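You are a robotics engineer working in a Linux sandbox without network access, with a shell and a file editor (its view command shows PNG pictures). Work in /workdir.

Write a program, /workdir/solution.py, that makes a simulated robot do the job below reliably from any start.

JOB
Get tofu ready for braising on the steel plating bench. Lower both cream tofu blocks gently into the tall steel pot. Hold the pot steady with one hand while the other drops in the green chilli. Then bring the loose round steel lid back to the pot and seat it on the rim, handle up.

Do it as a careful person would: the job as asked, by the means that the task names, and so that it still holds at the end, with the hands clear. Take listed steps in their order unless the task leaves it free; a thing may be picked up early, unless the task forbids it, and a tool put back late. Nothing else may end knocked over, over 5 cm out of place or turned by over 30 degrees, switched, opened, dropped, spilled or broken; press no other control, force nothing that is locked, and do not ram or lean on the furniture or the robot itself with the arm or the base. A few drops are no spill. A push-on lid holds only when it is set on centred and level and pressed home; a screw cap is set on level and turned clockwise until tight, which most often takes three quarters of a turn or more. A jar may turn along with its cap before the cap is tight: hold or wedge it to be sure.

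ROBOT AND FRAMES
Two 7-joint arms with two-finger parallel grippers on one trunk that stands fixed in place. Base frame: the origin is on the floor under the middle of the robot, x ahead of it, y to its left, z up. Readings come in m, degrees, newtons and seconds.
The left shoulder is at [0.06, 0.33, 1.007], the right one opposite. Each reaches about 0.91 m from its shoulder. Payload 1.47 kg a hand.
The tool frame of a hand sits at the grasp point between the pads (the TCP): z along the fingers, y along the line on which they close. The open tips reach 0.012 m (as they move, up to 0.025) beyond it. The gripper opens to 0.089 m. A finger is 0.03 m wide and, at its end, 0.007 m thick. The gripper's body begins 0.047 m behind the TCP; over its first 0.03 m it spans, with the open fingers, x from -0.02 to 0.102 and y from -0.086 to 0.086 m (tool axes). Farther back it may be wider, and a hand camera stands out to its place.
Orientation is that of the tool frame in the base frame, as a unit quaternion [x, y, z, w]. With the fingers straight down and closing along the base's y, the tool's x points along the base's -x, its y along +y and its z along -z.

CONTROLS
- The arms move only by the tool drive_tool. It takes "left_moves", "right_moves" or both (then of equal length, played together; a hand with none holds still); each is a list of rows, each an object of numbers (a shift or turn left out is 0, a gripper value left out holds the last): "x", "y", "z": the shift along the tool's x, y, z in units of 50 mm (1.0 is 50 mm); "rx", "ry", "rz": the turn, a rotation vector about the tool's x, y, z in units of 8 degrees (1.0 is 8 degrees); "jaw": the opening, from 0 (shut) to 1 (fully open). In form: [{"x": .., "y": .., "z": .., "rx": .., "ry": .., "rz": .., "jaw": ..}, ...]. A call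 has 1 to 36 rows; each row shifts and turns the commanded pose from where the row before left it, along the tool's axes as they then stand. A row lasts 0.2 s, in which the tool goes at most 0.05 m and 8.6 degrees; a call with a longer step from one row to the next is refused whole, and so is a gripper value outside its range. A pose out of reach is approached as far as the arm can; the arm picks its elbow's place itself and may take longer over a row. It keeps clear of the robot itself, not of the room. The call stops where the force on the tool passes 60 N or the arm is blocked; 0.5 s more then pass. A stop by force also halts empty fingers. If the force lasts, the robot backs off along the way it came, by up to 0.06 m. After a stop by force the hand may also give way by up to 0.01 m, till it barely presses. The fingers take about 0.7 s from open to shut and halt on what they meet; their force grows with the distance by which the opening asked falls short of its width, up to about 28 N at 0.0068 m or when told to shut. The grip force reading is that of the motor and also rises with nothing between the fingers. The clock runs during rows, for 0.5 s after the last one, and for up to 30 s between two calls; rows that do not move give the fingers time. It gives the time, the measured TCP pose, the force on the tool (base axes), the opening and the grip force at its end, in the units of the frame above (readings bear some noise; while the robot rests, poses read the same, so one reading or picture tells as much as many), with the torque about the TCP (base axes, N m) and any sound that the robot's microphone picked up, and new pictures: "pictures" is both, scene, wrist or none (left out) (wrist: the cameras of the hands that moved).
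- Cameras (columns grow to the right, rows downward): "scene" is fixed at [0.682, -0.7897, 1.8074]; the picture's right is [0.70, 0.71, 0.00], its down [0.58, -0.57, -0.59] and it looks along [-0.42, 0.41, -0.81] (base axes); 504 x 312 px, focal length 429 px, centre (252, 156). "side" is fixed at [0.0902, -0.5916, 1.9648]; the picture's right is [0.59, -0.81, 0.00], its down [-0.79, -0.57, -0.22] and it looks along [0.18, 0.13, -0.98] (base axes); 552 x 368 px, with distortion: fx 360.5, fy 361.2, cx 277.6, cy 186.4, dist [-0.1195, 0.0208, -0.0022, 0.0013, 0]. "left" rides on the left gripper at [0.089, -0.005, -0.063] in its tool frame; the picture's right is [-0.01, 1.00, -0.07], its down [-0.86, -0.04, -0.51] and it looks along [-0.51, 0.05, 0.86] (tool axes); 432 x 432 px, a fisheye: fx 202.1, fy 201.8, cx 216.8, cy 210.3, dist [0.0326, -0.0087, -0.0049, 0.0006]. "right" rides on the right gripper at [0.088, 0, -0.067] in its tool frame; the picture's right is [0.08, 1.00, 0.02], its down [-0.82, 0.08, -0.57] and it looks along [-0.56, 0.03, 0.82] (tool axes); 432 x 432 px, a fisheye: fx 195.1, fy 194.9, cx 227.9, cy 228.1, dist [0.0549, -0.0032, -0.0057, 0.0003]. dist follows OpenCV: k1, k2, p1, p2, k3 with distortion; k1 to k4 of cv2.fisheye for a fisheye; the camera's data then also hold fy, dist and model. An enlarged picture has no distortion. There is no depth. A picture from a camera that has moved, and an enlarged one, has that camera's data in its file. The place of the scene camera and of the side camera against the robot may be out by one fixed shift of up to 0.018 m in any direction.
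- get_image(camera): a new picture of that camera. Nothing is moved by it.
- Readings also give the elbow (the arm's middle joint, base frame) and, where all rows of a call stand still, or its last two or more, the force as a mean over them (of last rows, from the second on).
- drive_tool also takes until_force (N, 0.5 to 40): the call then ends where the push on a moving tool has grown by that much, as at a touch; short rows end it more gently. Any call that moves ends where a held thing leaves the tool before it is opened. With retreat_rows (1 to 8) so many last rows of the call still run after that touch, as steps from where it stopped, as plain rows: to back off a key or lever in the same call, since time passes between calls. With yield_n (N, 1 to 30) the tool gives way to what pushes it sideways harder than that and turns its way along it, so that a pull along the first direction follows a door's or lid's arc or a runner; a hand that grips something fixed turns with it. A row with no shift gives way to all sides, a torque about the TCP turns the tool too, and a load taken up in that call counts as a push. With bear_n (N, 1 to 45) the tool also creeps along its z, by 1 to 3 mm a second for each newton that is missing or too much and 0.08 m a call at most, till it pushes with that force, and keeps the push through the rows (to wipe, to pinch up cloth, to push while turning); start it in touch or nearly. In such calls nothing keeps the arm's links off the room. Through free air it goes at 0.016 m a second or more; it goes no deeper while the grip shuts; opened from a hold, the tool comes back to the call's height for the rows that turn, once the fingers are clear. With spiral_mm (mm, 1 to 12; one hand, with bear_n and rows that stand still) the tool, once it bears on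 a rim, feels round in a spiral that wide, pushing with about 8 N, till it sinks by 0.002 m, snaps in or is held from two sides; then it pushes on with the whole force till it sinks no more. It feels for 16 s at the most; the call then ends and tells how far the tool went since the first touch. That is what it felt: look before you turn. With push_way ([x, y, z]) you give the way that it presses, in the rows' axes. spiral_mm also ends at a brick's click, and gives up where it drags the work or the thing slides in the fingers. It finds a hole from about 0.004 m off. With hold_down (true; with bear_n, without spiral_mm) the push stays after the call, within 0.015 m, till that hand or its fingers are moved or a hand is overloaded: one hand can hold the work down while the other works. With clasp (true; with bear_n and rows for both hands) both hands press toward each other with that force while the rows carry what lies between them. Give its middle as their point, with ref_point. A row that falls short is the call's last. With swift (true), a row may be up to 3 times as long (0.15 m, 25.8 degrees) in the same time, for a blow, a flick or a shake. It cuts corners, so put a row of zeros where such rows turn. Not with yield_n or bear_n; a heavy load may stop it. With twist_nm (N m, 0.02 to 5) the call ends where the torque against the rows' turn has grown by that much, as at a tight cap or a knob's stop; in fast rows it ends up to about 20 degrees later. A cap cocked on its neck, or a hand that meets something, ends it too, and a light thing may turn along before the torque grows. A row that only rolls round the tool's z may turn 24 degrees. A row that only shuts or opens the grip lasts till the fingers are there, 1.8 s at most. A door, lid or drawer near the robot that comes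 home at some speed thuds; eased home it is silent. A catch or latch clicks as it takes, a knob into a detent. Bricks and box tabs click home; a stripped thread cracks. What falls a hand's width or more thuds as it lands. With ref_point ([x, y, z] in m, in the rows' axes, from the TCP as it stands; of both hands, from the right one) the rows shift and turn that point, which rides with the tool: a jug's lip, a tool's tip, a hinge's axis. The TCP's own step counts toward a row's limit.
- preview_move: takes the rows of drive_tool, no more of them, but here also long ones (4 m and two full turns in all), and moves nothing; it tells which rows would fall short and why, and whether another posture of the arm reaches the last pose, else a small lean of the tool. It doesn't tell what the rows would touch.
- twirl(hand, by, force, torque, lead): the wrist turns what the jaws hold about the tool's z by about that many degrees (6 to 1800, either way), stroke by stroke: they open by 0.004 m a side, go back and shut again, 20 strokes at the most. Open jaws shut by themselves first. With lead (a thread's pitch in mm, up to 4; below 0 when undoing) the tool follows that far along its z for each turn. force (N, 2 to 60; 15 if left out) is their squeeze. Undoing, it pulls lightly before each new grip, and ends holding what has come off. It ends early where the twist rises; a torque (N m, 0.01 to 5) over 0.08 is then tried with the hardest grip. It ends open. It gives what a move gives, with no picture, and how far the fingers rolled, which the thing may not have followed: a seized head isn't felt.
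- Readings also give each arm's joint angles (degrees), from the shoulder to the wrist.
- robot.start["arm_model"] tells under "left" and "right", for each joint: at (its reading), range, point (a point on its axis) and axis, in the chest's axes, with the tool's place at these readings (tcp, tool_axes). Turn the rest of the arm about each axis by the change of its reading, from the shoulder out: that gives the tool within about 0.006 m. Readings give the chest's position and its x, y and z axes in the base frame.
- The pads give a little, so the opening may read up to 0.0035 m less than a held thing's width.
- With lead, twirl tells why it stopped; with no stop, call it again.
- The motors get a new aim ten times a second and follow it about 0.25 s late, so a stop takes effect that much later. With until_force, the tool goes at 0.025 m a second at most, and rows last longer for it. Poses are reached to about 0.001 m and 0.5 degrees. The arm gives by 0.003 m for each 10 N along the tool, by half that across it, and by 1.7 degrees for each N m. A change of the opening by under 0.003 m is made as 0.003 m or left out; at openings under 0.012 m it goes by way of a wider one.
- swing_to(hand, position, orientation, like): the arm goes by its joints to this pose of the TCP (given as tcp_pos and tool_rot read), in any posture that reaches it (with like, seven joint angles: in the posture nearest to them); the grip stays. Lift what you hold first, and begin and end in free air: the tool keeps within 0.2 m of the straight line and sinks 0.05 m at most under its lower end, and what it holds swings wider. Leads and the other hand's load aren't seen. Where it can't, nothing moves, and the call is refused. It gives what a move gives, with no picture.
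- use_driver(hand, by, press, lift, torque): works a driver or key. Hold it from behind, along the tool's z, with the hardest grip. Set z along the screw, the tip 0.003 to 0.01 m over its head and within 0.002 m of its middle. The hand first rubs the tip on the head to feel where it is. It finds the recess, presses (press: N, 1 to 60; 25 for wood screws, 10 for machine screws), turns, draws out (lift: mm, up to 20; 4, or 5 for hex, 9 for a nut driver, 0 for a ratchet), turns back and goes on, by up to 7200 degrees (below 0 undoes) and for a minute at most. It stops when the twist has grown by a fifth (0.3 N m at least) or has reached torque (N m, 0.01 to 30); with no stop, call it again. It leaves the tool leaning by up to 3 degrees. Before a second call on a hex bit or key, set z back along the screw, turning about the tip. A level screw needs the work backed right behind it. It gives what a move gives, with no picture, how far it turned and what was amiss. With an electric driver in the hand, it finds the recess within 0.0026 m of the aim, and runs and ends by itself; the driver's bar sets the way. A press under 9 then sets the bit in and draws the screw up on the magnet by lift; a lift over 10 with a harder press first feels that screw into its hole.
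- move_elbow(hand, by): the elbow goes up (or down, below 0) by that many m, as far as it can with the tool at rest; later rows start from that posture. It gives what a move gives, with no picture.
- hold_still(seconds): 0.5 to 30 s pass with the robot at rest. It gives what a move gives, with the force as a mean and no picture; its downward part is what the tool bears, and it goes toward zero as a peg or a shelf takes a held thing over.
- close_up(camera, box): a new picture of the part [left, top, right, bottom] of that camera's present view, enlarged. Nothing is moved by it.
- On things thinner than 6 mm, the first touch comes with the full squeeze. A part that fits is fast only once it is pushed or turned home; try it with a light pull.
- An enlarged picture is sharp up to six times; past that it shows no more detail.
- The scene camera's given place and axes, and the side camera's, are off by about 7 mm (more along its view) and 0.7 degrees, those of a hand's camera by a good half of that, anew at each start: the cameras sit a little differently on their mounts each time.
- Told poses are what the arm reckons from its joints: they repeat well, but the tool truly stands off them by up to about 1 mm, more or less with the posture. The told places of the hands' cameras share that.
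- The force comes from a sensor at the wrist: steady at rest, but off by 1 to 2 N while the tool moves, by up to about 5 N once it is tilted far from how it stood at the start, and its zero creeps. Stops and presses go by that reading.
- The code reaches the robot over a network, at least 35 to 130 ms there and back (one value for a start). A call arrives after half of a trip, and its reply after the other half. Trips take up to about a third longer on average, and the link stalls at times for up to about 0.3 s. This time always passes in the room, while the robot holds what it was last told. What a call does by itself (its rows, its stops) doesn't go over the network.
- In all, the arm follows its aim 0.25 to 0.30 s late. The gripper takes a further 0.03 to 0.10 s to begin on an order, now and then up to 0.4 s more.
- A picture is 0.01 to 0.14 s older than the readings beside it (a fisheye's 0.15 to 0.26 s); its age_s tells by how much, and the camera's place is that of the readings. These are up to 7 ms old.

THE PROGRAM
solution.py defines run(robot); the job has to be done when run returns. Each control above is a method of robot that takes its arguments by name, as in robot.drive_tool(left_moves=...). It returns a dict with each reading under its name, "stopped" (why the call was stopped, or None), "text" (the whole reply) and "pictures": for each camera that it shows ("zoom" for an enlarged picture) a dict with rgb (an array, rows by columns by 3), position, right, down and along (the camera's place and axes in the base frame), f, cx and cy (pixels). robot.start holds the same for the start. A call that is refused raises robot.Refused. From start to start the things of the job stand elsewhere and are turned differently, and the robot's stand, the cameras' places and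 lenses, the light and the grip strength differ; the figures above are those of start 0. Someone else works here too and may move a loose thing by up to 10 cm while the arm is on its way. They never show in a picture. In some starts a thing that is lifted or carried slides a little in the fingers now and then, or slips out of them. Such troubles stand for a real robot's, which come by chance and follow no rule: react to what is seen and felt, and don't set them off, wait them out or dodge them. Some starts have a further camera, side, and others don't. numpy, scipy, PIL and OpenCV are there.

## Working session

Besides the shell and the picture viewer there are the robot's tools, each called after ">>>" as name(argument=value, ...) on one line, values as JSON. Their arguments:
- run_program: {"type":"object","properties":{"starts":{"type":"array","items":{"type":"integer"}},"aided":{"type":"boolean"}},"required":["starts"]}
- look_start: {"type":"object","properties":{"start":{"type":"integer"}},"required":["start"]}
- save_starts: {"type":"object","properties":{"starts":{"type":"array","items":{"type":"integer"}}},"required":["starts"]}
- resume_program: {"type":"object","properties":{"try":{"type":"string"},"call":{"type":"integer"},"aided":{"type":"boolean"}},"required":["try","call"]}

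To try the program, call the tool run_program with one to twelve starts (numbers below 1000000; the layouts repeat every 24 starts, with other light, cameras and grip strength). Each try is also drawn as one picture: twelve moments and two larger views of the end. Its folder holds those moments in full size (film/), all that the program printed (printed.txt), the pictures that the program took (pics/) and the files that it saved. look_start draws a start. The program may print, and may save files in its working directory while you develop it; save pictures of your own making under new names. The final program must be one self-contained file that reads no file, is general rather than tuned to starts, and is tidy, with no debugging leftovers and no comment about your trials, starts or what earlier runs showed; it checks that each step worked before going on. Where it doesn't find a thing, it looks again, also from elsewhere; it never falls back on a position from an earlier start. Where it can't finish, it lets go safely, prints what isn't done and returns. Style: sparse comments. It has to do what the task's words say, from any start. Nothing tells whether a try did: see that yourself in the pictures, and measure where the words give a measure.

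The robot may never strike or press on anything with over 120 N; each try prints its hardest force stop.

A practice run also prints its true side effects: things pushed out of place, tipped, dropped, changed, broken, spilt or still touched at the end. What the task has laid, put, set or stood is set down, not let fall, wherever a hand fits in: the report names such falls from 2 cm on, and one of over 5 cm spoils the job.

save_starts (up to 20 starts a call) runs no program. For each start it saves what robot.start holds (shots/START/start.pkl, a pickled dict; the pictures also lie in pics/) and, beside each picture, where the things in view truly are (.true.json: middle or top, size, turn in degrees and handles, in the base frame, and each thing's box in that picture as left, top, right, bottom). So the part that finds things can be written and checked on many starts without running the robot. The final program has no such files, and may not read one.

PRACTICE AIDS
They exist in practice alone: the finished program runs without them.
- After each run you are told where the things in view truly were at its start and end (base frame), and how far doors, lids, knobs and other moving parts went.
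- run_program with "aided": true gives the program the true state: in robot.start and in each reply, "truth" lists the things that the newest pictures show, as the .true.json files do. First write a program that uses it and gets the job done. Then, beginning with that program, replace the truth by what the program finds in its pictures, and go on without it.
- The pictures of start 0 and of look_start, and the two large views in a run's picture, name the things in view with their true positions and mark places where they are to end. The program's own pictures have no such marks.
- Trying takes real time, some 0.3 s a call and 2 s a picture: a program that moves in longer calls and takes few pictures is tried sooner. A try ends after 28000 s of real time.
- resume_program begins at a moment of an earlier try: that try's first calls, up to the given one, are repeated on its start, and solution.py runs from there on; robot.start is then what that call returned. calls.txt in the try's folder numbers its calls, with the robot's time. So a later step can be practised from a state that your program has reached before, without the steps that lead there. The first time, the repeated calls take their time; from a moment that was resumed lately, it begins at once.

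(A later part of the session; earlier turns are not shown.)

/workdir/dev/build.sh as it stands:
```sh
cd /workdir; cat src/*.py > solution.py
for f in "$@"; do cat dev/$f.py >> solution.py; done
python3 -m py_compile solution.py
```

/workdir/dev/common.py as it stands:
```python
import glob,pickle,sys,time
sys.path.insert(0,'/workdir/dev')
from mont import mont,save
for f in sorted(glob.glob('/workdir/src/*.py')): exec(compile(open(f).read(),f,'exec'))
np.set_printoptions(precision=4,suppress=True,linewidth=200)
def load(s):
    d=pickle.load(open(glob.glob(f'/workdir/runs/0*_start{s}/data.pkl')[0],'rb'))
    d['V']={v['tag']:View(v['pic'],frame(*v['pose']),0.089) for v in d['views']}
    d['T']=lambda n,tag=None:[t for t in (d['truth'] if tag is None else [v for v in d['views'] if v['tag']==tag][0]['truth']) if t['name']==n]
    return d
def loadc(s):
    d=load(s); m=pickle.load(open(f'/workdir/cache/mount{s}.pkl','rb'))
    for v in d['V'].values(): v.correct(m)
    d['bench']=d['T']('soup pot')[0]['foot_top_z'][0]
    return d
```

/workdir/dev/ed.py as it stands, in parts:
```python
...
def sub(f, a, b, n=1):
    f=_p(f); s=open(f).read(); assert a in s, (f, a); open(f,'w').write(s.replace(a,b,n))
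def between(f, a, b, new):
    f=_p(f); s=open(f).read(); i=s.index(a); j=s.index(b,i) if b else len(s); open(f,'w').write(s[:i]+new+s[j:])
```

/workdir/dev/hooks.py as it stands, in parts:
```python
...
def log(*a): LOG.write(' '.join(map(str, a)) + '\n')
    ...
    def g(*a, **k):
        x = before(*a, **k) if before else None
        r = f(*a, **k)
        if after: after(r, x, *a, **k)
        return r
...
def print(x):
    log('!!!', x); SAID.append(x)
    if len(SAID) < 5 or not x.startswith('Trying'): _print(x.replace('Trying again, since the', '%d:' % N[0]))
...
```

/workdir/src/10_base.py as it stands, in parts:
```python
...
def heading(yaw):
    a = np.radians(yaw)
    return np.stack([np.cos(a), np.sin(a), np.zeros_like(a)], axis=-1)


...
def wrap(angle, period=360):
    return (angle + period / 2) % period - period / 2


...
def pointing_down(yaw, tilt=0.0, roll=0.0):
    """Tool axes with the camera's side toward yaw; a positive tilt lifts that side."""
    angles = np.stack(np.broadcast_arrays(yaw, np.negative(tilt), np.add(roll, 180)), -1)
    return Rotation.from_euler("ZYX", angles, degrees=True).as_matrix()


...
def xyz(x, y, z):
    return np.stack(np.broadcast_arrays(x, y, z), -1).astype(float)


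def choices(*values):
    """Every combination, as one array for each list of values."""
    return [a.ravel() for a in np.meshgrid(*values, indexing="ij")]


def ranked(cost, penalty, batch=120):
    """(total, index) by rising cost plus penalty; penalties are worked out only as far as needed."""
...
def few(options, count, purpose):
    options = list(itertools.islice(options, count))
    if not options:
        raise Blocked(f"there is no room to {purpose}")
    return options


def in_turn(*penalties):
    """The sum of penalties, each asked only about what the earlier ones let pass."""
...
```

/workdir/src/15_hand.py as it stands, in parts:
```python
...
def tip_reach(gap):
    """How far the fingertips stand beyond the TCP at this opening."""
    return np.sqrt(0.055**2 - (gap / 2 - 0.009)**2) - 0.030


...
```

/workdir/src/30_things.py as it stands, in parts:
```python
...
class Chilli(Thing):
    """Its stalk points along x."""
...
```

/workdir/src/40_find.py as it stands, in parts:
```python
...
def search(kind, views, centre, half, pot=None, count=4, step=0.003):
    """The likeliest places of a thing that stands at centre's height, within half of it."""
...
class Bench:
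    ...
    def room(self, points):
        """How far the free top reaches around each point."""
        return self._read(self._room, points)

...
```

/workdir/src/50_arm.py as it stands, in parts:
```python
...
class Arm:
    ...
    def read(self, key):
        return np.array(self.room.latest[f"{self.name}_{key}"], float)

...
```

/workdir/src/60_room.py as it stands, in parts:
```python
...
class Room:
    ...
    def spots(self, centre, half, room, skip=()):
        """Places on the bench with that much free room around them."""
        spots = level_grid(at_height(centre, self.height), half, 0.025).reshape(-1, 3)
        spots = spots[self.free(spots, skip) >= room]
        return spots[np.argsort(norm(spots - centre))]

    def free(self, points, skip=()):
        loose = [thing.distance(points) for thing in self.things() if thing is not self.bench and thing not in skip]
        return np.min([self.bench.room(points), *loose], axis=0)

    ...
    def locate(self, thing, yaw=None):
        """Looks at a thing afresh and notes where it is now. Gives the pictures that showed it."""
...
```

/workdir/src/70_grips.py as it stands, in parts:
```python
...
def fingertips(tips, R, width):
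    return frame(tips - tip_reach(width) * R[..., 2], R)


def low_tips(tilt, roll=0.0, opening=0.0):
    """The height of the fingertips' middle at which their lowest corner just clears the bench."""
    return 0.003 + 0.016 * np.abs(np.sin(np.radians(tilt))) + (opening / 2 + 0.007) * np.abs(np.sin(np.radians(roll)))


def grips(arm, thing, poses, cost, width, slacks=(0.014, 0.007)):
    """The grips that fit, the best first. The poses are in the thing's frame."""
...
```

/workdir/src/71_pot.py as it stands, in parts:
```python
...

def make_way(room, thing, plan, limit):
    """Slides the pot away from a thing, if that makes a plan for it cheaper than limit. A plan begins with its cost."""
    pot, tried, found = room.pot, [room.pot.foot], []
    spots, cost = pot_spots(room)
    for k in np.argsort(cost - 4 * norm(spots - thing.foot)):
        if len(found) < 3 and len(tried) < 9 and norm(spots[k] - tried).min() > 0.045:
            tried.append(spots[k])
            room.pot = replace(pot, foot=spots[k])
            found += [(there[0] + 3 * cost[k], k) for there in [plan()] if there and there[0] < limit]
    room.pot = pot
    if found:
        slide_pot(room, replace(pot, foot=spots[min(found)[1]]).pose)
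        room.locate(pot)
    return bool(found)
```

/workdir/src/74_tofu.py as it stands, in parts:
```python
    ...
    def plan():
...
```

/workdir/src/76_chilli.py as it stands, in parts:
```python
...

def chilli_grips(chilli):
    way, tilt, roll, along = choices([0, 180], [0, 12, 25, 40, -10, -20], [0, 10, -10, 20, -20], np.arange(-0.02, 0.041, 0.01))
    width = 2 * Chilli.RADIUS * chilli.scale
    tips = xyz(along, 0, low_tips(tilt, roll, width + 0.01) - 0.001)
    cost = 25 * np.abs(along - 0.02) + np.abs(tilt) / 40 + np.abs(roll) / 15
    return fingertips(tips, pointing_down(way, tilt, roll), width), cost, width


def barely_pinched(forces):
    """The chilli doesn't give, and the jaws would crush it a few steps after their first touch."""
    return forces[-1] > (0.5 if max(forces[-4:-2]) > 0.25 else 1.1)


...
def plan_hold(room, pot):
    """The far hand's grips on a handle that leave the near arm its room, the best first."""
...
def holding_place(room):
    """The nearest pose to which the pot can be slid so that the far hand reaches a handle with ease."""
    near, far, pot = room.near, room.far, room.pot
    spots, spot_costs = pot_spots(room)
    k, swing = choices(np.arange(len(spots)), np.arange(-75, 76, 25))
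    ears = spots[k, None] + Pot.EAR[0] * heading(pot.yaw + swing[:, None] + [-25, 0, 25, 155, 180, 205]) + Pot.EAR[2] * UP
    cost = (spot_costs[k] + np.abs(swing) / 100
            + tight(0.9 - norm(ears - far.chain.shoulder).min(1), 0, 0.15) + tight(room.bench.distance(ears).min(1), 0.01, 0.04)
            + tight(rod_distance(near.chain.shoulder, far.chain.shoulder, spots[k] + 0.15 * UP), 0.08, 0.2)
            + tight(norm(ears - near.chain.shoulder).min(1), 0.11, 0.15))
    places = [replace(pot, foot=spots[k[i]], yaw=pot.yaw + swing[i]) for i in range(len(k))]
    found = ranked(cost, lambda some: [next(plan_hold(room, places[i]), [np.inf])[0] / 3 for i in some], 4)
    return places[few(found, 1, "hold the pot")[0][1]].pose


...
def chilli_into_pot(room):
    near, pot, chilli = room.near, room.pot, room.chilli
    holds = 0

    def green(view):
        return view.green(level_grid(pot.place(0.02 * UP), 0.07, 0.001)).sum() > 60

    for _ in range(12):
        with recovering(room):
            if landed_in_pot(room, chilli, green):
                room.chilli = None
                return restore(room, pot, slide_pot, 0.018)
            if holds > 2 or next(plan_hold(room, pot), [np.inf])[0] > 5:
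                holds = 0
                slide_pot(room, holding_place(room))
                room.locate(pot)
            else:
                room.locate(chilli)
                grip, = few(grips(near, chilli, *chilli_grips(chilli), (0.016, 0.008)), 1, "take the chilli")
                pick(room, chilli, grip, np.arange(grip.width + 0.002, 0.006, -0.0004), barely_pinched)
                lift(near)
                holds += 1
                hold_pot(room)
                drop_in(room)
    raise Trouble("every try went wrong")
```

```bash
cd /workdir; grep -n "squeeze" runs/117_start238/log.txt | sed 's/ q\[[^]]*\]//' | awk '{print $1,$3,$NF}' | tr '\n' ';' | cut -c1-3000; echo; grep -n "chilli" runs/117_start238/log.txt | tail -30 | cut -c1-260
```

```text
90:62 advance/rearrange/pick/squeeze/jaw g45.5/3.7;116:79 advance/rearrange/pick/squeeze/jaw g45.5/3.1;117:80 advance/rearrange/pick/squeeze/jaw g45.2/3.9;141:96 advance/lower/pick/squeeze/jaw g26.0/3.5;274:194 advance/rearrange/pick/squeeze/jaw g45.5/4.3;293:212 advance/rearrange/pick/squeeze/jaw g45.5/3.8;318:231 advance/lower/pick/squeeze/jaw g27.3/1.7;319:232 advance/lower/pick/squeeze/jaw g26.5/3.5;375:282 pick/squeeze/jaw g18.7/0.0;376:283 pick/squeeze/jaw g18.7/0.0;377:284 pick/squeeze/jaw g17.7/0.1;378:285 pick/squeeze/jaw g17.7/0.0;379:286 pick/squeeze/jaw g17.7/0.1;380:287 pick/squeeze/jaw g16.9/0.0;381:288 pick/squeeze/jaw g16.9/0.0;382:289 pick/squeeze/jaw g16.1/0.0;383:290 pick/squeeze/jaw g16.1/0.0;384:291 pick/squeeze/jaw g16.1/0.2;385:292 pick/squeeze/jaw g14.8/0.0;386:293 pick/squeeze/jaw g14.8/0.1;387:294 pick/squeeze/jaw g14.0/0.0;388:295 pick/squeeze/jaw g14.0/0.0;389:296 pick/squeeze/jaw g14.0/0.2;390:297 pick/squeeze/jaw g12.7/0.1;391:298 pick/squeeze/jaw g12.7/0.1;392:299 pick/squeeze/jaw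 g12.0/0.0;393:300 pick/squeeze/jaw g12.0/0.0;394:301 pick/squeeze/jaw g12.0/0.0;395:302 pick/squeeze/jaw g10.9/0.0;396:303 pick/squeeze/jaw g10.4/0.0;397:304 pick/squeeze/jaw g10.4/0.1;398:305 pick/squeeze/jaw g8.8/0.1;399:306 pick/squeeze/jaw g9.6/0.1;400:307 pick/squeeze/jaw g9.6/0.1;401:308 pick/squeeze/jaw g9.6/0.1;402:309 pick/squeeze/jaw g9.1/0.1;403:310 pick/squeeze/jaw g8.3/0.1;404:311 pick/squeeze/jaw g6.8/0.7;405:312 pick/squeeze/jaw g6.8/0.3;406:313 pick/squeeze/jaw g6.8/0.4;407:314 pick/squeeze/jaw g5.7/1.0;425:331 pick/squeeze/jaw g19.2/0.1;426:332 pick/squeeze/jaw g19.2/0.1;427:333 pick/squeeze/jaw g17.9/0.0;428:334 pick/squeeze/jaw g17.9/0.0;429:335 pick/squeeze/jaw g17.2/0.0;430:336 pick/squeeze/jaw g17.2/0.0;431:337 pick/squeeze/jaw g17.2/0.1;432:338 pick/squeeze/jaw g16.1/0.1;433:339 pick/squeeze/jaw g16.1/0.0;434:340 pick/squeeze/jaw g15.1/0.1;435:341 pick/squeeze/jaw g15.1/0.0;436:342 pick/squeeze/jaw g15.1/0.1;437:343 pick/squeeze/jaw g14.0/0.0;438:344 pick/squeeze/jaw g14.0/0.2;439:345 pick/squeeze/jaw g13.3/0.1;440:346 pick/squeeze/jaw g13.3/0.0;441:347 pick/squeeze/jaw g13.3/0.0;442:348 pick/squeeze/jaw g12.0/0.0;443:349 pick/squeeze/jaw g12.0/0.0;444:350 pick/squeeze/jaw g11.2/0.2;445:351 pick/squeeze/jaw g11.2/0.1;446:352 pick/squeeze/jaw g11.2/0.1;447:353 pick/squeeze/jaw g9.9/0.0;448:354 pick/squeeze/jaw g9.9/0.0;449:355 pick/squeeze/jaw g9.9/0.0;450:356 pick/squeeze/jaw g8.3/0.0;451:357 pick/squeeze/jaw g8.8/0.1;452:358 pick/squeeze/jaw g8.1/0.1;453:359 pick/squeeze/jaw g7.5/0.0;454:360 pick/squeeze/jaw g7.5/0.1;455:361 pick/squeeze/jaw g7.3/0.1;456:362 pick/squeeze/jaw g6.8/1.7;475:379 pick/squeeze/jaw g19.2/0.1;476:380 pick/squeeze/jaw g18.5/0.1;477:381 pick/squeeze/jaw g18.5/0.2;478:382 pick/squeeze/jaw g18.5/0.0;479:383 pick/squeeze/jaw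 g17.2/0.1;480:384 pick/squeeze/jaw g17.2/0.1;481:385 pick/squeeze/jaw g16.4/0.1;482:386 pick/squeeze/jaw g16.4/0.2;483:387 pick/squeeze/jaw g16.4/0.0;484:388 pick/squeeze/ja

335:   truth [('block', [0.391, -0.385, 0.865], 0.899), ('pot', [0.378, -0.416, 0.915], 58.0), ('block', [0.368, -0.448, 0.865], 0.899), ('chilli', [0.694, -0.07, 0.835], 177.0), ('lid', [0.234, -0.567, 0.845], 61.0)]
339:   truth [('block', [0.391, -0.385, 0.865], 0.899), ('pot', [0.378, -0.416, 0.915], 58.0), ('block', [0.368, -0.448, 0.865], 0.899), ('chilli', [0.694, -0.07, 0.835], 177.0), ('lid', [0.234, -0.567, 0.845], 61.0), ('tongs', [0.738, -0.214, 0.84], -156.0)]
343:   truth [('block', [0.391, -0.385, 0.865], 0.899), ('pot', [0.378, -0.416, 0.915], 58.0), ('block', [0.368, -0.448, 0.865], 0.899), ('chilli', [0.694, -0.07, 0.835], 177.0), ('lid', [0.234, -0.567, 0.845], 61.0)]
348:   truth [('block', [0.391, -0.385, 0.865], 0.899), ('pot', [0.378, -0.416, 0.915], 58.0), ('block', [0.368, -0.448, 0.865], 0.899), ('chilli', [0.694, -0.07, 0.835], 177.0), ('lid', [0.234, -0.567, 0.845], 61.0)]
359:   truth [('block', [0.44, -0.361, 0.865], 0.899), ('pot', [0.428, -0.392, 0.915], 58.0), ('block', [0.417, -0.424, 0.865], 0.899), ('chilli', [0.694, -0.07, 0.835], 177.0), ('lid', [0.234, -0.567, 0.845], 61.0)]
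364:   truth [('block', [0.44, -0.361, 0.865], 0.899), ('pot', [0.428, -0.392, 0.915], 58.0), ('block', [0.417, -0.424, 0.865], 0.899), ('chilli', [0.694, -0.07, 0.835], 177.0), ('lid', [0.234, -0.567, 0.845], 61.0), ('tongs', [0.738, -0.214, 0.84], -156.0)]
366:   find chilli [ 0.6938 -0.0679  0.8249] y177 =1.92 | [ 0.7439 -0.1733  0.8249] y18 =0.90
369:   truth [('block', [0.44, -0.361, 0.865], 0.899), ('pot', [0.428, -0.392, 0.915], 58.0), ('block', [0.417, -0.424, 0.865], 0.899), ('chilli', [0.694, -0.07, 0.835], 177.0), ('lid', [0.234, -0.567, 0.845], 61.0), ('tongs', [0.738, -0.214, 0.84], -156.0)]
371:   fit chilli [ 0.6884 -0.0666  0.8249] y176 =1.80 d [-5.4  1.3  0. ] s0.950
409:   truth [('block', [0.44, -0.361, 0.865], 0.899), ('pot', [0.428, -0.392, 0.915], 58.0), ('block', [0.417, -0.424, 0.865], 0.899), ('chilli', [0.7, -0.071, 0.831], -179.0), ('lid', [0.234, -0.567, 0.845], 61.0), ('tongs', [0.738, -0.214, 0.84], -156.0)]
410:   snap 40 lift/check_grip/chilli_in_hand
415:   truth [('block', [0.44, -0.361, 0.865], 0.899), ('pot', [0.428, -0.392, 0.915], 58.0), ('block', [0.417, -0.424, 0.865], 0.899), ('chilli', [0.7, -0.071, 0.831], -179.0), ('lid', [0.234, -0.567, 0.845], 61.0), ('tongs', [0.738, -0.214, 0.84], -156.0)]
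417:   find chilli [ 0.68   -0.0722  0.8249] y179 =1.43 | [ 0.7466 -0.1726  0.8249] y18 =0.89
419:   truth [('block', [0.44, -0.361, 0.865], 0.899), ('pot', [0.428, -0.392, 0.915], 58.0), ('block', [0.417, -0.424, 0.865], 0.899), ('chilli', [0.7, -0.071, 0.831], -179.0), ('lid', [0.234, -0.567, 0.845], 61.0), ('tongs', [0.738, -0.214, 0.84], -156.0)]
421:   fit chilli [ 0.6799 -0.0719  0.8249] y179 =1.32 d [-0.2  0.3  0. ] s0.950
458:   truth [('block', [0.44, -0.361, 0.865], 0.899), ('pot', [0.428, -0.392, 0.915], 58.0), ('block', [0.417, -0.424, 0.865], 0.899), ('chilli', [0.7, -0.074, 0.831], -174.0), ('lid', [0.234, -0.567, 0.845], 61.0), ('tongs', [0.738, -0.214, 0.84], -156.0)]
459:   snap 43 lift/check_grip/chilli_in_hand
464:   truth [('block', [0.44, -0.361, 0.865], 0.899), ('pot', [0.428, -0.392, 0.915], 58.0), ('block', [0.417, -0.424, 0.865], 0.899), ('chilli', [0.7, -0.074, 0.831], -174.0), ('lid', [0.234, -0.567, 0.845], 61.0), ('tongs', [0.738, -0.214, 0.84], -156.0)]
466:   find chilli [ 0.6943 -0.0753  0.8249] y-2 =1.41 | [ 0.7633 -0.2041  0.8249] y31 =0.90
469:   truth [('block', [0.44, -0.361, 0.865], 0.899), ('pot', [0.428, -0.392, 0.915], 58.0), ('block', [0.417, -0.424, 0.865], 0.899), ('chilli', [0.7, -0.074, 0.831], -174.0), ('lid', [0.234, -0.567, 0.845], 61.0), ('tongs', [0.738, -0.214, 0.84], -156.0)]
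471:   fit chilli [ 0.6933 -0.0754  0.8249] y358 =1.37 d [-1. -0.  0.] s0.950
500:   truth [('block', [0.44, -0.361, 0.865], 0.899), ('pot', [0.428, -0.392, 0.915], 58.0), ('block', [0.417, -0.424, 0.865], 0.899), ('chilli', [0.337, -0.489, 1.087], -110.0), ('lid', [0.234, -0.567, 0.845], 61.0)]
504:   truth [('block', [0.44, -0.361, 0.865], 0.899), ('pot', [0.428, -0.392, 0.915], 58.0), ('block', [0.417, -0.424, 0.865], 0.899), ('chilli', [0.337, -0.489, 1.087], -110.0), ('lid', [0.234, -0.567, 0.845], 61.0), ('tongs', [0.738, -0.214, 0.84], -156.0)]
517:   truth [('block', [0.439, -0.362, 0.865], 0.899), ('pot', [0.427, -0.393, 0.915], 59.0), ('block', [0.416, -0.425, 0.865], 0.899), ('chilli', [0.423, -0.395, 0.839], 162.0), ('lid', [0.234, -0.567, 0.845], 61.0)]
520:   truth [('block', [0.439, -0.362, 0.865], 0.899), ('pot', [0.427, -0.393, 0.915], 59.0), ('block', [0.416, -0.425, 0.865], 0.899), ('chilli', [0.423, -0.395, 0.839], 162.0), ('lid', [0.234, -0.567, 0.845], 61.0)]
523:   truth [('block', [0.439, -0.362, 0.865], 0.899), ('pot', [0.427, -0.393, 0.915], 59.0), ('block', [0.416, -0.425, 0.865], 0.899), ('chilli', [0.423, -0.395, 0.839], 162.0), ('lid', [0.234, -0.567, 0.845], 61.0)]
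527:   truth [('block', [0.439, -0.362, 0.865], 0.899), ('pot', [0.427, -0.393, 0.915], 59.0), ('block', [0.416, -0.425, 0.865], 0.899), ('chilli', [0.423, -0.395, 0.839], 162.0), ('lid', [0.234, -0.567, 0.845], 61.0)]
531:   truth [('block', [0.439, -0.362, 0.865], 0.899), ('pot', [0.427, -0.393, 0.915], 59.0), ('block', [0.416, -0.425, 0.865], 0.899), ('chilli', [0.423, -0.395, 0.839], 162.0), ('lid', [0.234, -0.567, 0.845], 61.0)]
539:   truth [('block', [0.439, -0.362, 0.865], 0.899), ('pot', [0.427, -0.393, 0.915], 59.0), ('block', [0.416, -0.425, 0.865], 0.899), ('chilli', [0.423, -0.395, 0.839], 162.0), ('lid', [0.43, -0.392, 1.044], 60.0), ('tongs', [0.738, -0.214, 0.84], -156.0)]
550:   truth [('block', [0.439, -0.362, 0.865], 0.899), ('pot', [0.427, -0.393, 0.915], 59.0), ('block', [0.416, -0.425, 0.865], 0.899), ('chilli', [0.423, -0.395, 0.839], 162.0), ('lid', [0.43, -0.393, 1.025], 60.0)]
```

```bash
cd /workdir; grep -n "def pointing_down" -A12 src/*.py | cut -c1-200; grep -n "def tip_reach" -A5 src/*.py; grep -n "def tight" -A6 src/*.py; grep -n "def ranked" -A22 src/*.py | cut -d- -f3- | cut -c1-160;  grep -n "def few" -A8 src/*.py | cut -d- -f3-
cat > dev/t_prof.py <<'E'
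from rr import *
import re, ast
rows=[]
for d in sorted(glob.glob('/workdir/runs/*_start*/log.txt')):
    run=int(d.split('/')[-2][:3])
    if run<60: continue
    L=open(d).read().splitlines()
    try: r=pickle.load(open(d.replace('log.txt','rec.pkl'),'rb'))
    except Exception: continue
    i=0
    while i<len(L):
        m=re.match(r'\s+snap (\d+) pick$',L[i])
        if m and i+1<len(L) and 'fit chilli' in L[i+1]:
            sn=r['snaps'][int(m.group(1))]
            tr=[t for t in (sn['truth'] or []) if t['name']=='chilli']
            j=i+2; sq=[]
            while j<len(L) and ('pick/' in L[j] or 'fit' in L[j] or 'find' in L[j]):
                if 'squeeze' in L[j]:
                    p=ast.literal_eval(re.search(r' [lr](\[[^]]*\])',L[j]).group(1)); g,f=map(float,re.search(r' g([\d.]+)/([\d.]+)',L[j]).groups()); sq.append((g,f))
                j+=1
            if tr and sq:
                t=tr[0]; T=sn['tool'].copy(); T[:3,3]=p
                tip=T[:3,3]+tip_reach(0.017)*T[:3,2]
                h=heading(t['yaw']); a=(tip-np.array(t['centre']))@h
                lean=np.degrees(np.arcsin(T[:3,2]@h))
                first=next((g for g,f in sq if f>0.45),None)
                est=[v for n,v in sn['things'] if n=='Chilli'][0]
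                rows.append((round(1000*a),round(lean),round(1000*(t['centre'][2]-sn['height'])),first,sq[-1],round(1000*((est['foot']-t['centre'])@h)),round(wrap(est['yaw']-t['yaw'])),np.round(t['size'],3).tolist() if 'size' in t else None,d.split('/')[-2]))
        i+=1
for x in sorted(rows,key=lambda x:x[0]): print(*x)
E
cd dev; python3 t_prof.py
```

```text
src/10_base.py:75:def pointing_down(yaw, tilt=0.0, roll=0.0):
src/10_base.py-76-    """Tool axes with the camera's side toward yaw; a positive tilt lifts that side."""
src/10_base.py-77-    angles = np.stack(np.broadcast_arrays(yaw, np.negative(tilt), np.add(roll, 180)), -1)
src/10_base.py-78-    return Rotation.from_euler("ZYX", angles, degrees=True).as_matrix()
src/10_base.py-79-
src/10_base.py-80-
src/10_base.py-81-def frame(p=(0, 0, 0), R=np.eye(3)):
src/10_base.py-82-    p = np.asarray(p, float)
src/10_base.py-83-    T = np.zeros(np.broadcast_shapes(p.shape[:-1], R.shape[:-2]) + (4, 4))
src/10_base.py-84-    T[..., :3, :3], T[..., :3, 3], T[..., 3, 3] = R, p, 1
src/10_base.py-85-    return T
src/10_base.py-86-
src/10_base.py-87-
src/15_hand.py:4:def tip_reach(gap):
src/15_hand.py-5-    """How far the fingertips stand beyond the TCP at this opening."""
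src/15_hand.py-6-    return np.sqrt(0.055**2 - (gap / 2 - 0.009)**2) - 0.030
src/15_hand.py-7-
src/15_hand.py-8-
src/15_hand.py-9-def hand_boxes(gap):
src/15_hand.py:119:def tight(room, least, ample):
src/15_hand.py-120-    """A penalty that is 0 with ample room, 2 with the least that will do, and infinite below that."""
src/15_hand.py-121-    return np.where(room >= least, 2 * np.clip((ample - room) / (ample - least), 0, 1)**2, np.inf)
src/15_hand.py-122-
src/15_hand.py-123-
src/15_hand.py-124-@dataclass
src/15_hand.py-125-class ArmShape:
src/10_base.py:112:def ranked(cost, penalty, batch=120):
    """(total, index) by rising cost plus penalty; penalties are worked out only as far as needed."""
    order, ready = [k for k in np.argsort(cost) if np.isfinite(cost[k])], []
    for start in range(0, len(order), batch):
        some = np.array(order[start:start + batch])
        while ready and ready[0][0] <= cost[some[0]] + 0.05:
            yield heapq.heappop(ready)
        for total, k in zip(cost[some] + penalty(some), some):
            if np.isfinite(total):
                heapq.heappush(ready, (total, k))
    yield from sorted(ready)


def few(options, count, purpose):
    options = list(itertools.islice(options, count))
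    if not options:
        raise Blocked(f"there is no room to {purpose}")
    return options


def in_turn(*penalties):
    """The sum of penalties, each asked only about what the earlier ones let pass."""
    def total(some):
src/10_base.py:125:def few(options, count, purpose):
    options = list(itertools.islice(options, count))
    if not options:
        raise Blocked(f"there is no room to {purpose}")
    return options


def in_turn(*penalties):
    """The sum of penalties, each asked only about what the earlier ones let pass."""
-4 0 10 16.8 (16.4, 1.8) -4 -1 [0.123, 0.018, 0.02] 075_start21
1 0 10 17.1 (17.1, 1.7) 1 0 [0.123, 0.018, 0.02] 103_start185
9 12 9 12.7 (12.5, 2.0) -1 0 [0.123, 0.018, 0.02] 075_start6
9 10 6 12.7 (12.5, 2.0) 18 -2 [0.123, 0.018, 0.02] 075_start6
9 40 9 15.9 (15.9, 1.8) 0 -1 [0.123, 0.018, 0.02] 103_start187
9 12 10 12.9 (12.3, 1.1) -1 0 [0.123, 0.018, 0.02] 117_start222
17 0 10 17.6 (17.6, 2.0) -2 0 [0.123, 0.018, 0.02] 115_start200
18 0 9 17.7 (17.7, 2.2) -1 0 [0.123, 0.018, 0.02] 089_start147
18 0 10 17.6 (17.6, 2.2) -2 0 [0.123, 0.018, 0.02] 115_start195
19 0 9 13.7 (13.3, 2.0) 0 -1 [0.123, 0.018, 0.02] 089_start152
19 0 10 14.0 (14.0, 1.6) -1 0 [0.123, 0.018, 0.02] 089_start157
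19 0 10 13.6 (13.6, 1.6) -1 0 [0.123, 0.018, 0.02] 090_start151
19 0 10 17.6 (17.2, 1.6) -1 0 [0.123, 0.018, 0.02] 090_start155
19 0 10 17.2 (9.6, 1.9) -1 -1 [0.123, 0.018, 0.02] 115_start193
19 -40 9 13.2 (12.8, 1.7) 0 -1 [0.123, 0.018, 0.02] 115_start204
19 0 10 17.6 (17.2, 1.4) 0 -1 [0.123, 0.018, 0.02] 117_start225
19 0 9 17.6 (17.6, 1.4) 0 0 [0.123, 0.018, 0.02] 117_start229
20 0 8 18.0 (18.0, 1.7) 0 0 [0.123, 0.018, 0.02] 089_start160
20 0 9 17.5 (17.5, 1.8) 0 0 [0.123, 0.018, 0.02] 115_start210
20 -40 10 17.7 (17.3, 1.3) 0 0 [0.123, 0.018, 0.02] 117_start220
20 0 9 14.5 (14.5, 1.4) 0 0 [0.123, 0.018, 0.02] 117_start232
20 12 10 17.6 (17.6, 1.2) -1 -1 [0.123, 0.018, 0.02] 117_start237
21 0 9 17.6 (17.6, 2.0) 1 0 [0.123, 0.018, 0.02] 089_start162
21 0 10 17.5 (17.5, 1.7) 2 -1 [0.123, 0.018, 0.02] 115_start192
21 0 10 17.7 (17.0, 1.5) 1 0 [0.123, 0.018, 0.02] 115_start215
21 0 9 17.7 (17.7, 2.1) 0 -1 [0.123, 0.018, 0.02] 117_start217
22 0 10 13.7 (13.7, 1.5) 2 -1 [0.123, 0.018, 0.02] 103_start168
22 0 11 14.0 (13.5, 3.2) 2 -1 [0.123, 0.018, 0.02] 103_start191
22 0 9 17.7 (17.7, 2.2) 1 -1 [0.123, 0.018, 0.02] 117_start221
24 10 9 17.2 (17.2, 1.1) 3 -2 [0.123, 0.018, 0.02] 117_start218
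26 -39 6 11.2 (10.9, 1.7) 6 172 [0.123, 0.018, 0.02] 117_start238
29 0 10 17.6 (17.6, 1.4) -1 0 [0.123, 0.018, 0.02] 117_start230
37 0 6 13.2 (13.2, 2.2) 18 -1 [0.123, 0.018, 0.02] 090_start151
40 -20 10 6.8 (5.7, 1.0) 0 0 [0.123, 0.018, 0.02] 117_start238
40 -25 6 6.8 (6.8, 1.7) 20 -2 [0.123, 0.018, 0.02] 117_start238
41 -10 10 16.8 (16.8, 2.1) 0 -1 [0.123, 0.018, 0.02] 103_start190
```

```bash
cd /workdir/dev; cat ed.py; cat > e_.py <<'E'
from ed import *
between('76_chilli','def chilli_grips(chilli):','def barely_pinched','''def chilli_grips(room):
    way, tilt, roll, along = choices([0, 180], [0, 12, 25, 40, -10, -20], [0, 10, -10, 20, -20], np.arange(-0.02, 0.031, 0.01))
    width = 2 * Chilli.RADIUS * room.chilli.scale
    tips = xyz(along, 0, low_tips(tilt, roll, width + 0.01) - 0.001) + 0.02 * np.sin(np.radians(tilt))[:, None] * heading(way)
    cost = 25 * np.abs(along - 0.02) + np.abs(tilt) / 40 + np.abs(roll) / 15
    return grips(room.near, room.chilli, fingertips(tips, pointing_down(way, tilt, roll), width), cost, width, (0.016, 0.008))


def hindrance(room, pot):
    """How much harder the chilli is to take with the pot standing like that than with no pot."""
    beside, alone = (supposing(room, some, lambda: next(chilli_grips(room), None)) for some in (pot, None))
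    return beside.cost - alone.cost if beside and beside.cost < alone.cost + 3 else np.inf if alone else 0


''')
sub('76_chilli','''    found = ranked(cost, lambda some: [next(plan_hold(room, places[i]), [np.inf])[0] / 3 for i in some], 4)
''','''    found = ranked(cost, in_turn(lambda some: np.array([hindrance(room, places[i]) for i in some]),
                                 lambda some: np.array([next(plan_hold(room, places[i]), [np.inf])[0] / 3 for i in some])), 4)
''')
sub('76_chilli','''            if holds > 2 or next(plan_hold(room, pot), [np.inf])[0] > 5:
''','''            room.locate(chilli)
            if holds > 2 or next(plan_hold(room, pot), [np.inf])[0] > 5 or hindrance(room, pot) == np.inf:
''')
sub('76_chilli','''                room.locate(chilli)
                grip, = few(grips(near, chilli, *chilli_grips(chilli), (0.016, 0.008)), 1, "take the chilli")
''','''                grip, = few(chilli_grips(room), 1, "take the chilli")
''')
sub('71_pot','''


def make_way(''','''

def supposing(room, pot, plan):
    """What a plan would be with the pot standing like that."""
    real, room.pot = room.pot, pot
    try:
        return plan()
    finally:
        room.pot = real


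def make_way(''')
sub('71_pot','''            room.pot = replace(pot, foot=spots[k])
            found += [(there[0] + 3 * cost[k], k) for there in [plan()] if there and there[0] < limit]
    room.pot = pot
''','''            there = supposing(room, replace(pot, foot=spots[k]), plan)
            if there and there[0] < limit:
                found.append((there[0] + 3 * cost[k], k))
''')
E
python3 e_.py; sed -n 25,60p ../src/71_pot.py; sed -n 1,25p ../src/76_chilli.py; grep -n "def in_turn" -A12 ../src/10_base.py; grep -n "chilli_grips" *.py | head; cat m.sh; ls ../cache | head -30
```

```text
def _p(f): return f if '/' in f or f.endswith('.py') else f'/workdir/src/{f}.py'
def sub(f, a, b, n=1):
    f=_p(f); s=open(f).read(); assert a in s, (f, a); open(f,'w').write(s.replace(a,b,n))
def between(f, a, b, new):
    f=_p(f); s=open(f).read(); i=s.index(a); j=s.index(b,i) if b else len(s); open(f,'w').write(s[:i]+new+s[j:])
    room.homes.setdefault(pot, pot.pose)
    try:
        arm.follow(path, until_force=20)
    finally:
        let_go(arm, grip.opening)


def supposing(room, pot, plan):
    """What a plan would be with the pot standing like that."""
    real, room.pot = room.pot, pot
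    try:
        return plan()
    finally:
        room.pot = real


def make_way(room, thing, plan, limit):
    """Slides the pot away from a thing, if that makes a plan for it cheaper than limit. A plan begins with its cost."""
    pot, tried, found = room.pot, [room.pot.foot], []
    spots, cost = pot_spots(room)
    for k in np.argsort(cost - 4 * norm(spots - thing.foot)):
        if len(found) < 3 and len(tried) < 9 and norm(spots[k] - tried).min() > 0.045:
            tried.append(spots[k])
            there = supposing(room, replace(pot, foot=spots[k]), plan)
            if there and there[0] < limit:
                found.append((there[0] + 3 * cost[k], k))
    if found:
        slide_pot(room, replace(pot, foot=spots[min(found)[1]]).pose)
        room.locate(pot)
    return bool(found)

# ---------------------------------------------------------------- the chilli

def chilli_grips(room):
    way, tilt, roll, along = choices([0, 180], [0, 12, 25, 40, -10, -20], [0, 10, -10, 20, -20], np.arange(-0.02, 0.031, 0.01))
    width = 2 * Chilli.RADIUS * room.chilli.scale
    tips = xyz(along, 0, low_tips(tilt, roll, width + 0.01) - 0.001) + 0.02 * np.sin(np.radians(tilt))[:, None] * heading(way)
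    cost = 25 * np.abs(along - 0.02) + np.abs(tilt) / 40 + np.abs(roll) / 15
    return grips(room.near, room.chilli, fingertips(tips, pointing_down(way, tilt, roll), width), cost, width, (0.016, 0.008))


def hindrance(room, pot):
    """How much harder the chilli is to take with the pot standing like that than with no pot."""
    beside, alone = (supposing(room, some, lambda: next(chilli_grips(room), None)) for some in (pot, None))
    return beside.cost - alone.cost if beside and beside.cost < alone.cost + 3 else np.inf if alone else 0


def barely_pinched(forces):
    """The chilli doesn't give, and the jaws would crush it a few steps after their first touch."""
    return forces[-1] > (0.5 if max(forces[-4:-2]) > 0.25 else 1.1)


def handle_grips():
    """Poses in the pot's frame that pinch the wire of either handle, and what each costs."""
    x, y, z = Pot.EAR
132:def in_turn(*penalties):
133-    """The sum of penalties, each asked only about what the earlier ones let pass."""
134-    def total(some):
135-        sums = np.zeros(len(some))
136-        for penalty in penalties:
137-            open_ = np.isfinite(sums)
138-            if open_.any():
139-                sums[open_] += penalty(some[open_])
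140-        return sums
141-    return total
142-
e_.py:2:between('76_chilli','def chilli_grips(chilli):','def barely_pinched','''def chilli_grips(room):
e_.py:12:    beside, alone = (supposing(room, some, lambda: next(chilli_grips(room), None)) for some in (pot, None))
e_.py:26:                grip, = few(grips(near, chilli, *chilli_grips(chilli), (0.016, 0.008)), 1, "take the chilli")
e_.py:27:''','''                grip, = few(chilli_grips(room), 1, "take the chilli")
cd /workdir/dev; k=$1; shift; A=(); B=(); i=0; for n in "$@"; do if (( i++ % 2 )); then B+=($n); else A+=($n); fi; done
python3 mock.py $k ${A[@]} > /tmp/a.txt 2>&1 & python3 mock.py $k ${B[@]} > /tmp/b.txt 2>&1; wait; cat /tmp/a.txt /tmp/b.txt | grep -v "^trouble" | sort -s -n -k1,1
mount120.pkl
mount121.pkl
mount122.pkl
mount123.pkl
mount124.pkl
mount125.pkl
mount126.pkl
mount127.pkl
mount128.pkl
mount129.pkl
mount130.pkl
mount131.pkl
mount132.pkl
mount133.pkl
mount134.pkl
mount135.pkl
mount136.pkl
mount137.pkl
mount138.pkl
mount139.pkl
mount140.pkl
mount141.pkl
mount142.pkl
mount143.pkl
world0.pkl
world1.pkl
world10.pkl
world11.pkl
world12.pkl
world13.pkl
```

```bash
cd /workdir/dev; cat > e_.py <<'E'
from ed import *
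between('76_chilli','def hindrance(','def barely_pinched','''def hindrance(room, pot):
    """How much harder the chilli is to take with the pot standing like that; infinite if too much."""
    beside, alone = (supposing(room, other, lambda: next(chilli_grips(room), None)) for other in (pot, None))
    if not alone:
        return 0
    return beside.cost - alone.cost if beside and beside.cost < alone.cost + 3 else np.inf


''')
sub('76_chilli','''    found = ranked(cost, in_turn(lambda some: np.array([hindrance(room, places[i]) for i in some]),
                                 lambda some: np.array([next(plan_hold(room, places[i]), [np.inf])[0] / 3 for i in some])), 4)
''','''    found = ranked(cost, in_turn(lambda some: [next(plan_hold(room, places[i]), [np.inf])[0] / 3 for i in some],
                                 lambda some: [hindrance(room, places[i]) for i in some]), 4)
''')
sub('76_chilli','"""The nearest pose to which the pot can be slid so that the far hand reaches a handle with ease."""','"""The nearest pose to which the pot can be slid, with a handle in the far hand\'s reach and the chilli free."""')
E
python3 e_.py; bash build.sh; sed -n 1,200p mock.py | cut -c1-220
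```

```text
import os; os.environ['OMP_NUM_THREADS']=os.environ['OPENBLAS_NUM_THREADS']='1'
import common
from common import *
import traceback
class Mock:
    class Refused(Exception): pass
    def __init__(s,start):
        s.start=start; s.st=dict(start); s.ch={h:Chain(start,h) for h in('left','right')}; s.rows=0
    def pose(s,h): return frame(s.st[h+'_tcp_pos'],Rotation.from_quat(s.st[h+'_tool_rot']).as_matrix())
    def set(s,h,T,q=None):
        q=np.radians(s.st[h+'_joint angles'] if q is None else q)[None]
        for _ in range(8): q,m=s.ch[h].improve(q,T[None])
        if (m[0]>0.003 or (q<s.ch[h].low).any() or (q>s.ch[h].high).any()) and OUT[-1:]!=['!UNREACH']: say('!UNREACH')
        s.st[h+'_tcp_pos']=T[:3,3]; s.st[h+'_tool_rot']=Rotation.from_matrix(T[:3,:3]).as_quat(); s.st[h+'_joint angles']=np.degrees(q[0])
    def drive_tool(s,left_moves=None,right_moves=None,**k):
        h='left' if left_moves else 'right'; T=s.pose(h)
        for r in left_moves or right_moves:
            g=lambda *a:np.array([r.get(x,0.) for x in a]); s.rows+=1
            assert norm(g('x','y','z'))<=1 and norm(g('rx','ry','rz'))*8<=8.6
            T=T@frame(g('x','y','z')*.05,turn(np.radians(8*g('rx','ry','rz'))))
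            if 'jaw' in r: s.st[h+'_finger_gap']=max(r['jaw']*.089,0.008); s.st[h+'_finger_force']=4
            s.set(h,T)
        return dict(s.st,stopped=None)
    def swing_to(s,hand,position,orientation,like):
        say('sw'); s.set(hand,frame(position,Rotation.from_quat(orientation).as_matrix()),like); return s.st
    def hold_still(s,seconds): return s.st
OUT=[]
def say(x): OUT.append(x)
def world(n):
    w=pickle.load(open(f'/workdir/cache/world{n%24}.pkl','rb')); room=Room(Mock(w['start']))
    room.pot,room.lid,room.chilli,room.tongs=Pot(**w['pot']),Lid(**w['lid']),Chilli(**w['chilli']),Tongs(**w['tongs'])
    room.blocks=[Block(**b) for b in w['blocks'][:2]]; room.bench=Bench.__new__(Bench); vars(room.bench).update(w['bench']); room.height=room.bench.height
    for t in room.things()[1:]: t.foot=at_height(t.foot,room.height)
    room.near,room.far=sorted((room.near,room.far),key=lambda a:norm(a.chain.shoulder-room.pot.foot))
    if n>=24:
        rng=np.random.default_rng(n); t=[room.pot,room.chilli,room.lid,min(room.blocks,key=lambda b:norm(b.foot-room.pot.foot))][(n//24-1)%4]; f=t.foot
        for _ in range(100):
            t.foot=f+rng.uniform(.05,.1)*heading(rng.uniform(0,360))
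            if room.free(t.body()*[1,1,0]+room.height*UP,[t]).min()>0.008 or (t is room.pot and room.free(t.foot[None],[t])[0]>0.09): break
        else: t.foot=f
        say('%s%s'%(t.NAME,(t.foot-f)[:2].round(2)))
    room.far.park(); room.near.swing(next(room.lookouts(room.pot.foot,0.46,0,15))); del OUT[-2:]
    return room
Room.snap=lambda s,*a:[None,None]
Room.spot=lambda s,*a,**k:True
Room.glance=lambda s,*a:None
Room.agrees=lambda s,*a:True
common.print=lambda x:say('!'+x[20:])
common.fit=lambda t,*a,**k:(t,9)
def trace(name,show=lambda a,r:''):
    if not hasattr(common,name): return
    f=getattr(common,name)
    def g(*a,**k):
        t=time.time(); r=f(*a,**k); say(name.replace('plan_','')[:5]+show(a,r)+('[%ds]'%(time.time()-t) if time.time()-t>6 else '')); return r
    setattr(common,name,g)


trace('nudge_tongs'); trace('lower'); trace('slide_pot',lambda a,r:'%s y%d'%(a[1][:2,3].round(2),azimuth(a[1][:3,0])));trace('hold_pot',lambda a,r:'%.1f'%next(plan_hold(a[0],a[0].pot))[0])
_p=common.pick
def p(room,thing,grip,*a,**k): say('<%s %.1f>'%(thing.NAME[:3],grip.cost)); return _p(room,thing,grip,*a,**k)
common.pick=p
_r=Arm.route
def r(s,start,j,goal,*a,**k):
    path=_r(s,start,j,goal,*a,**k)
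    if path is None and not k: say('x'+s.name[0])
    return path
common.landed_in_pot=lambda room,t,shown: norm(t.foot-room.pot.foot)<.09 and (t is room.chilli or shown(None) or True)
common.find=lambda *a:[]
_sh=common.shed; common.shed=lambda *a:_sh(*a) or True
Arm.route=r
if __name__=='__main__':
    for n in map(int,sys.argv[2:]):
        OUT.clear(); room=world(n); t=time.time()
        try:
            if 't' in sys.argv[1]: common.tofu_into_pot(room)
            room.blocks=[]
            if 'c' in sys.argv[1]: common.chilli_into_pot(room)
            room.chilli=None
            if 'l' in sys.argv[1]: common.lid_onto_pot(room)
        except Trouble as e: say('FAIL %s @%s'%(e,[f.name+':%d'%f.lineno for f in traceback.extract_tb(e.__traceback__) if len(f.name)>1][2:]))
        print(n,' '.join(OUT),'| %ds %drows'%(time.time()-t,room.robot.rows),flush=True)
```

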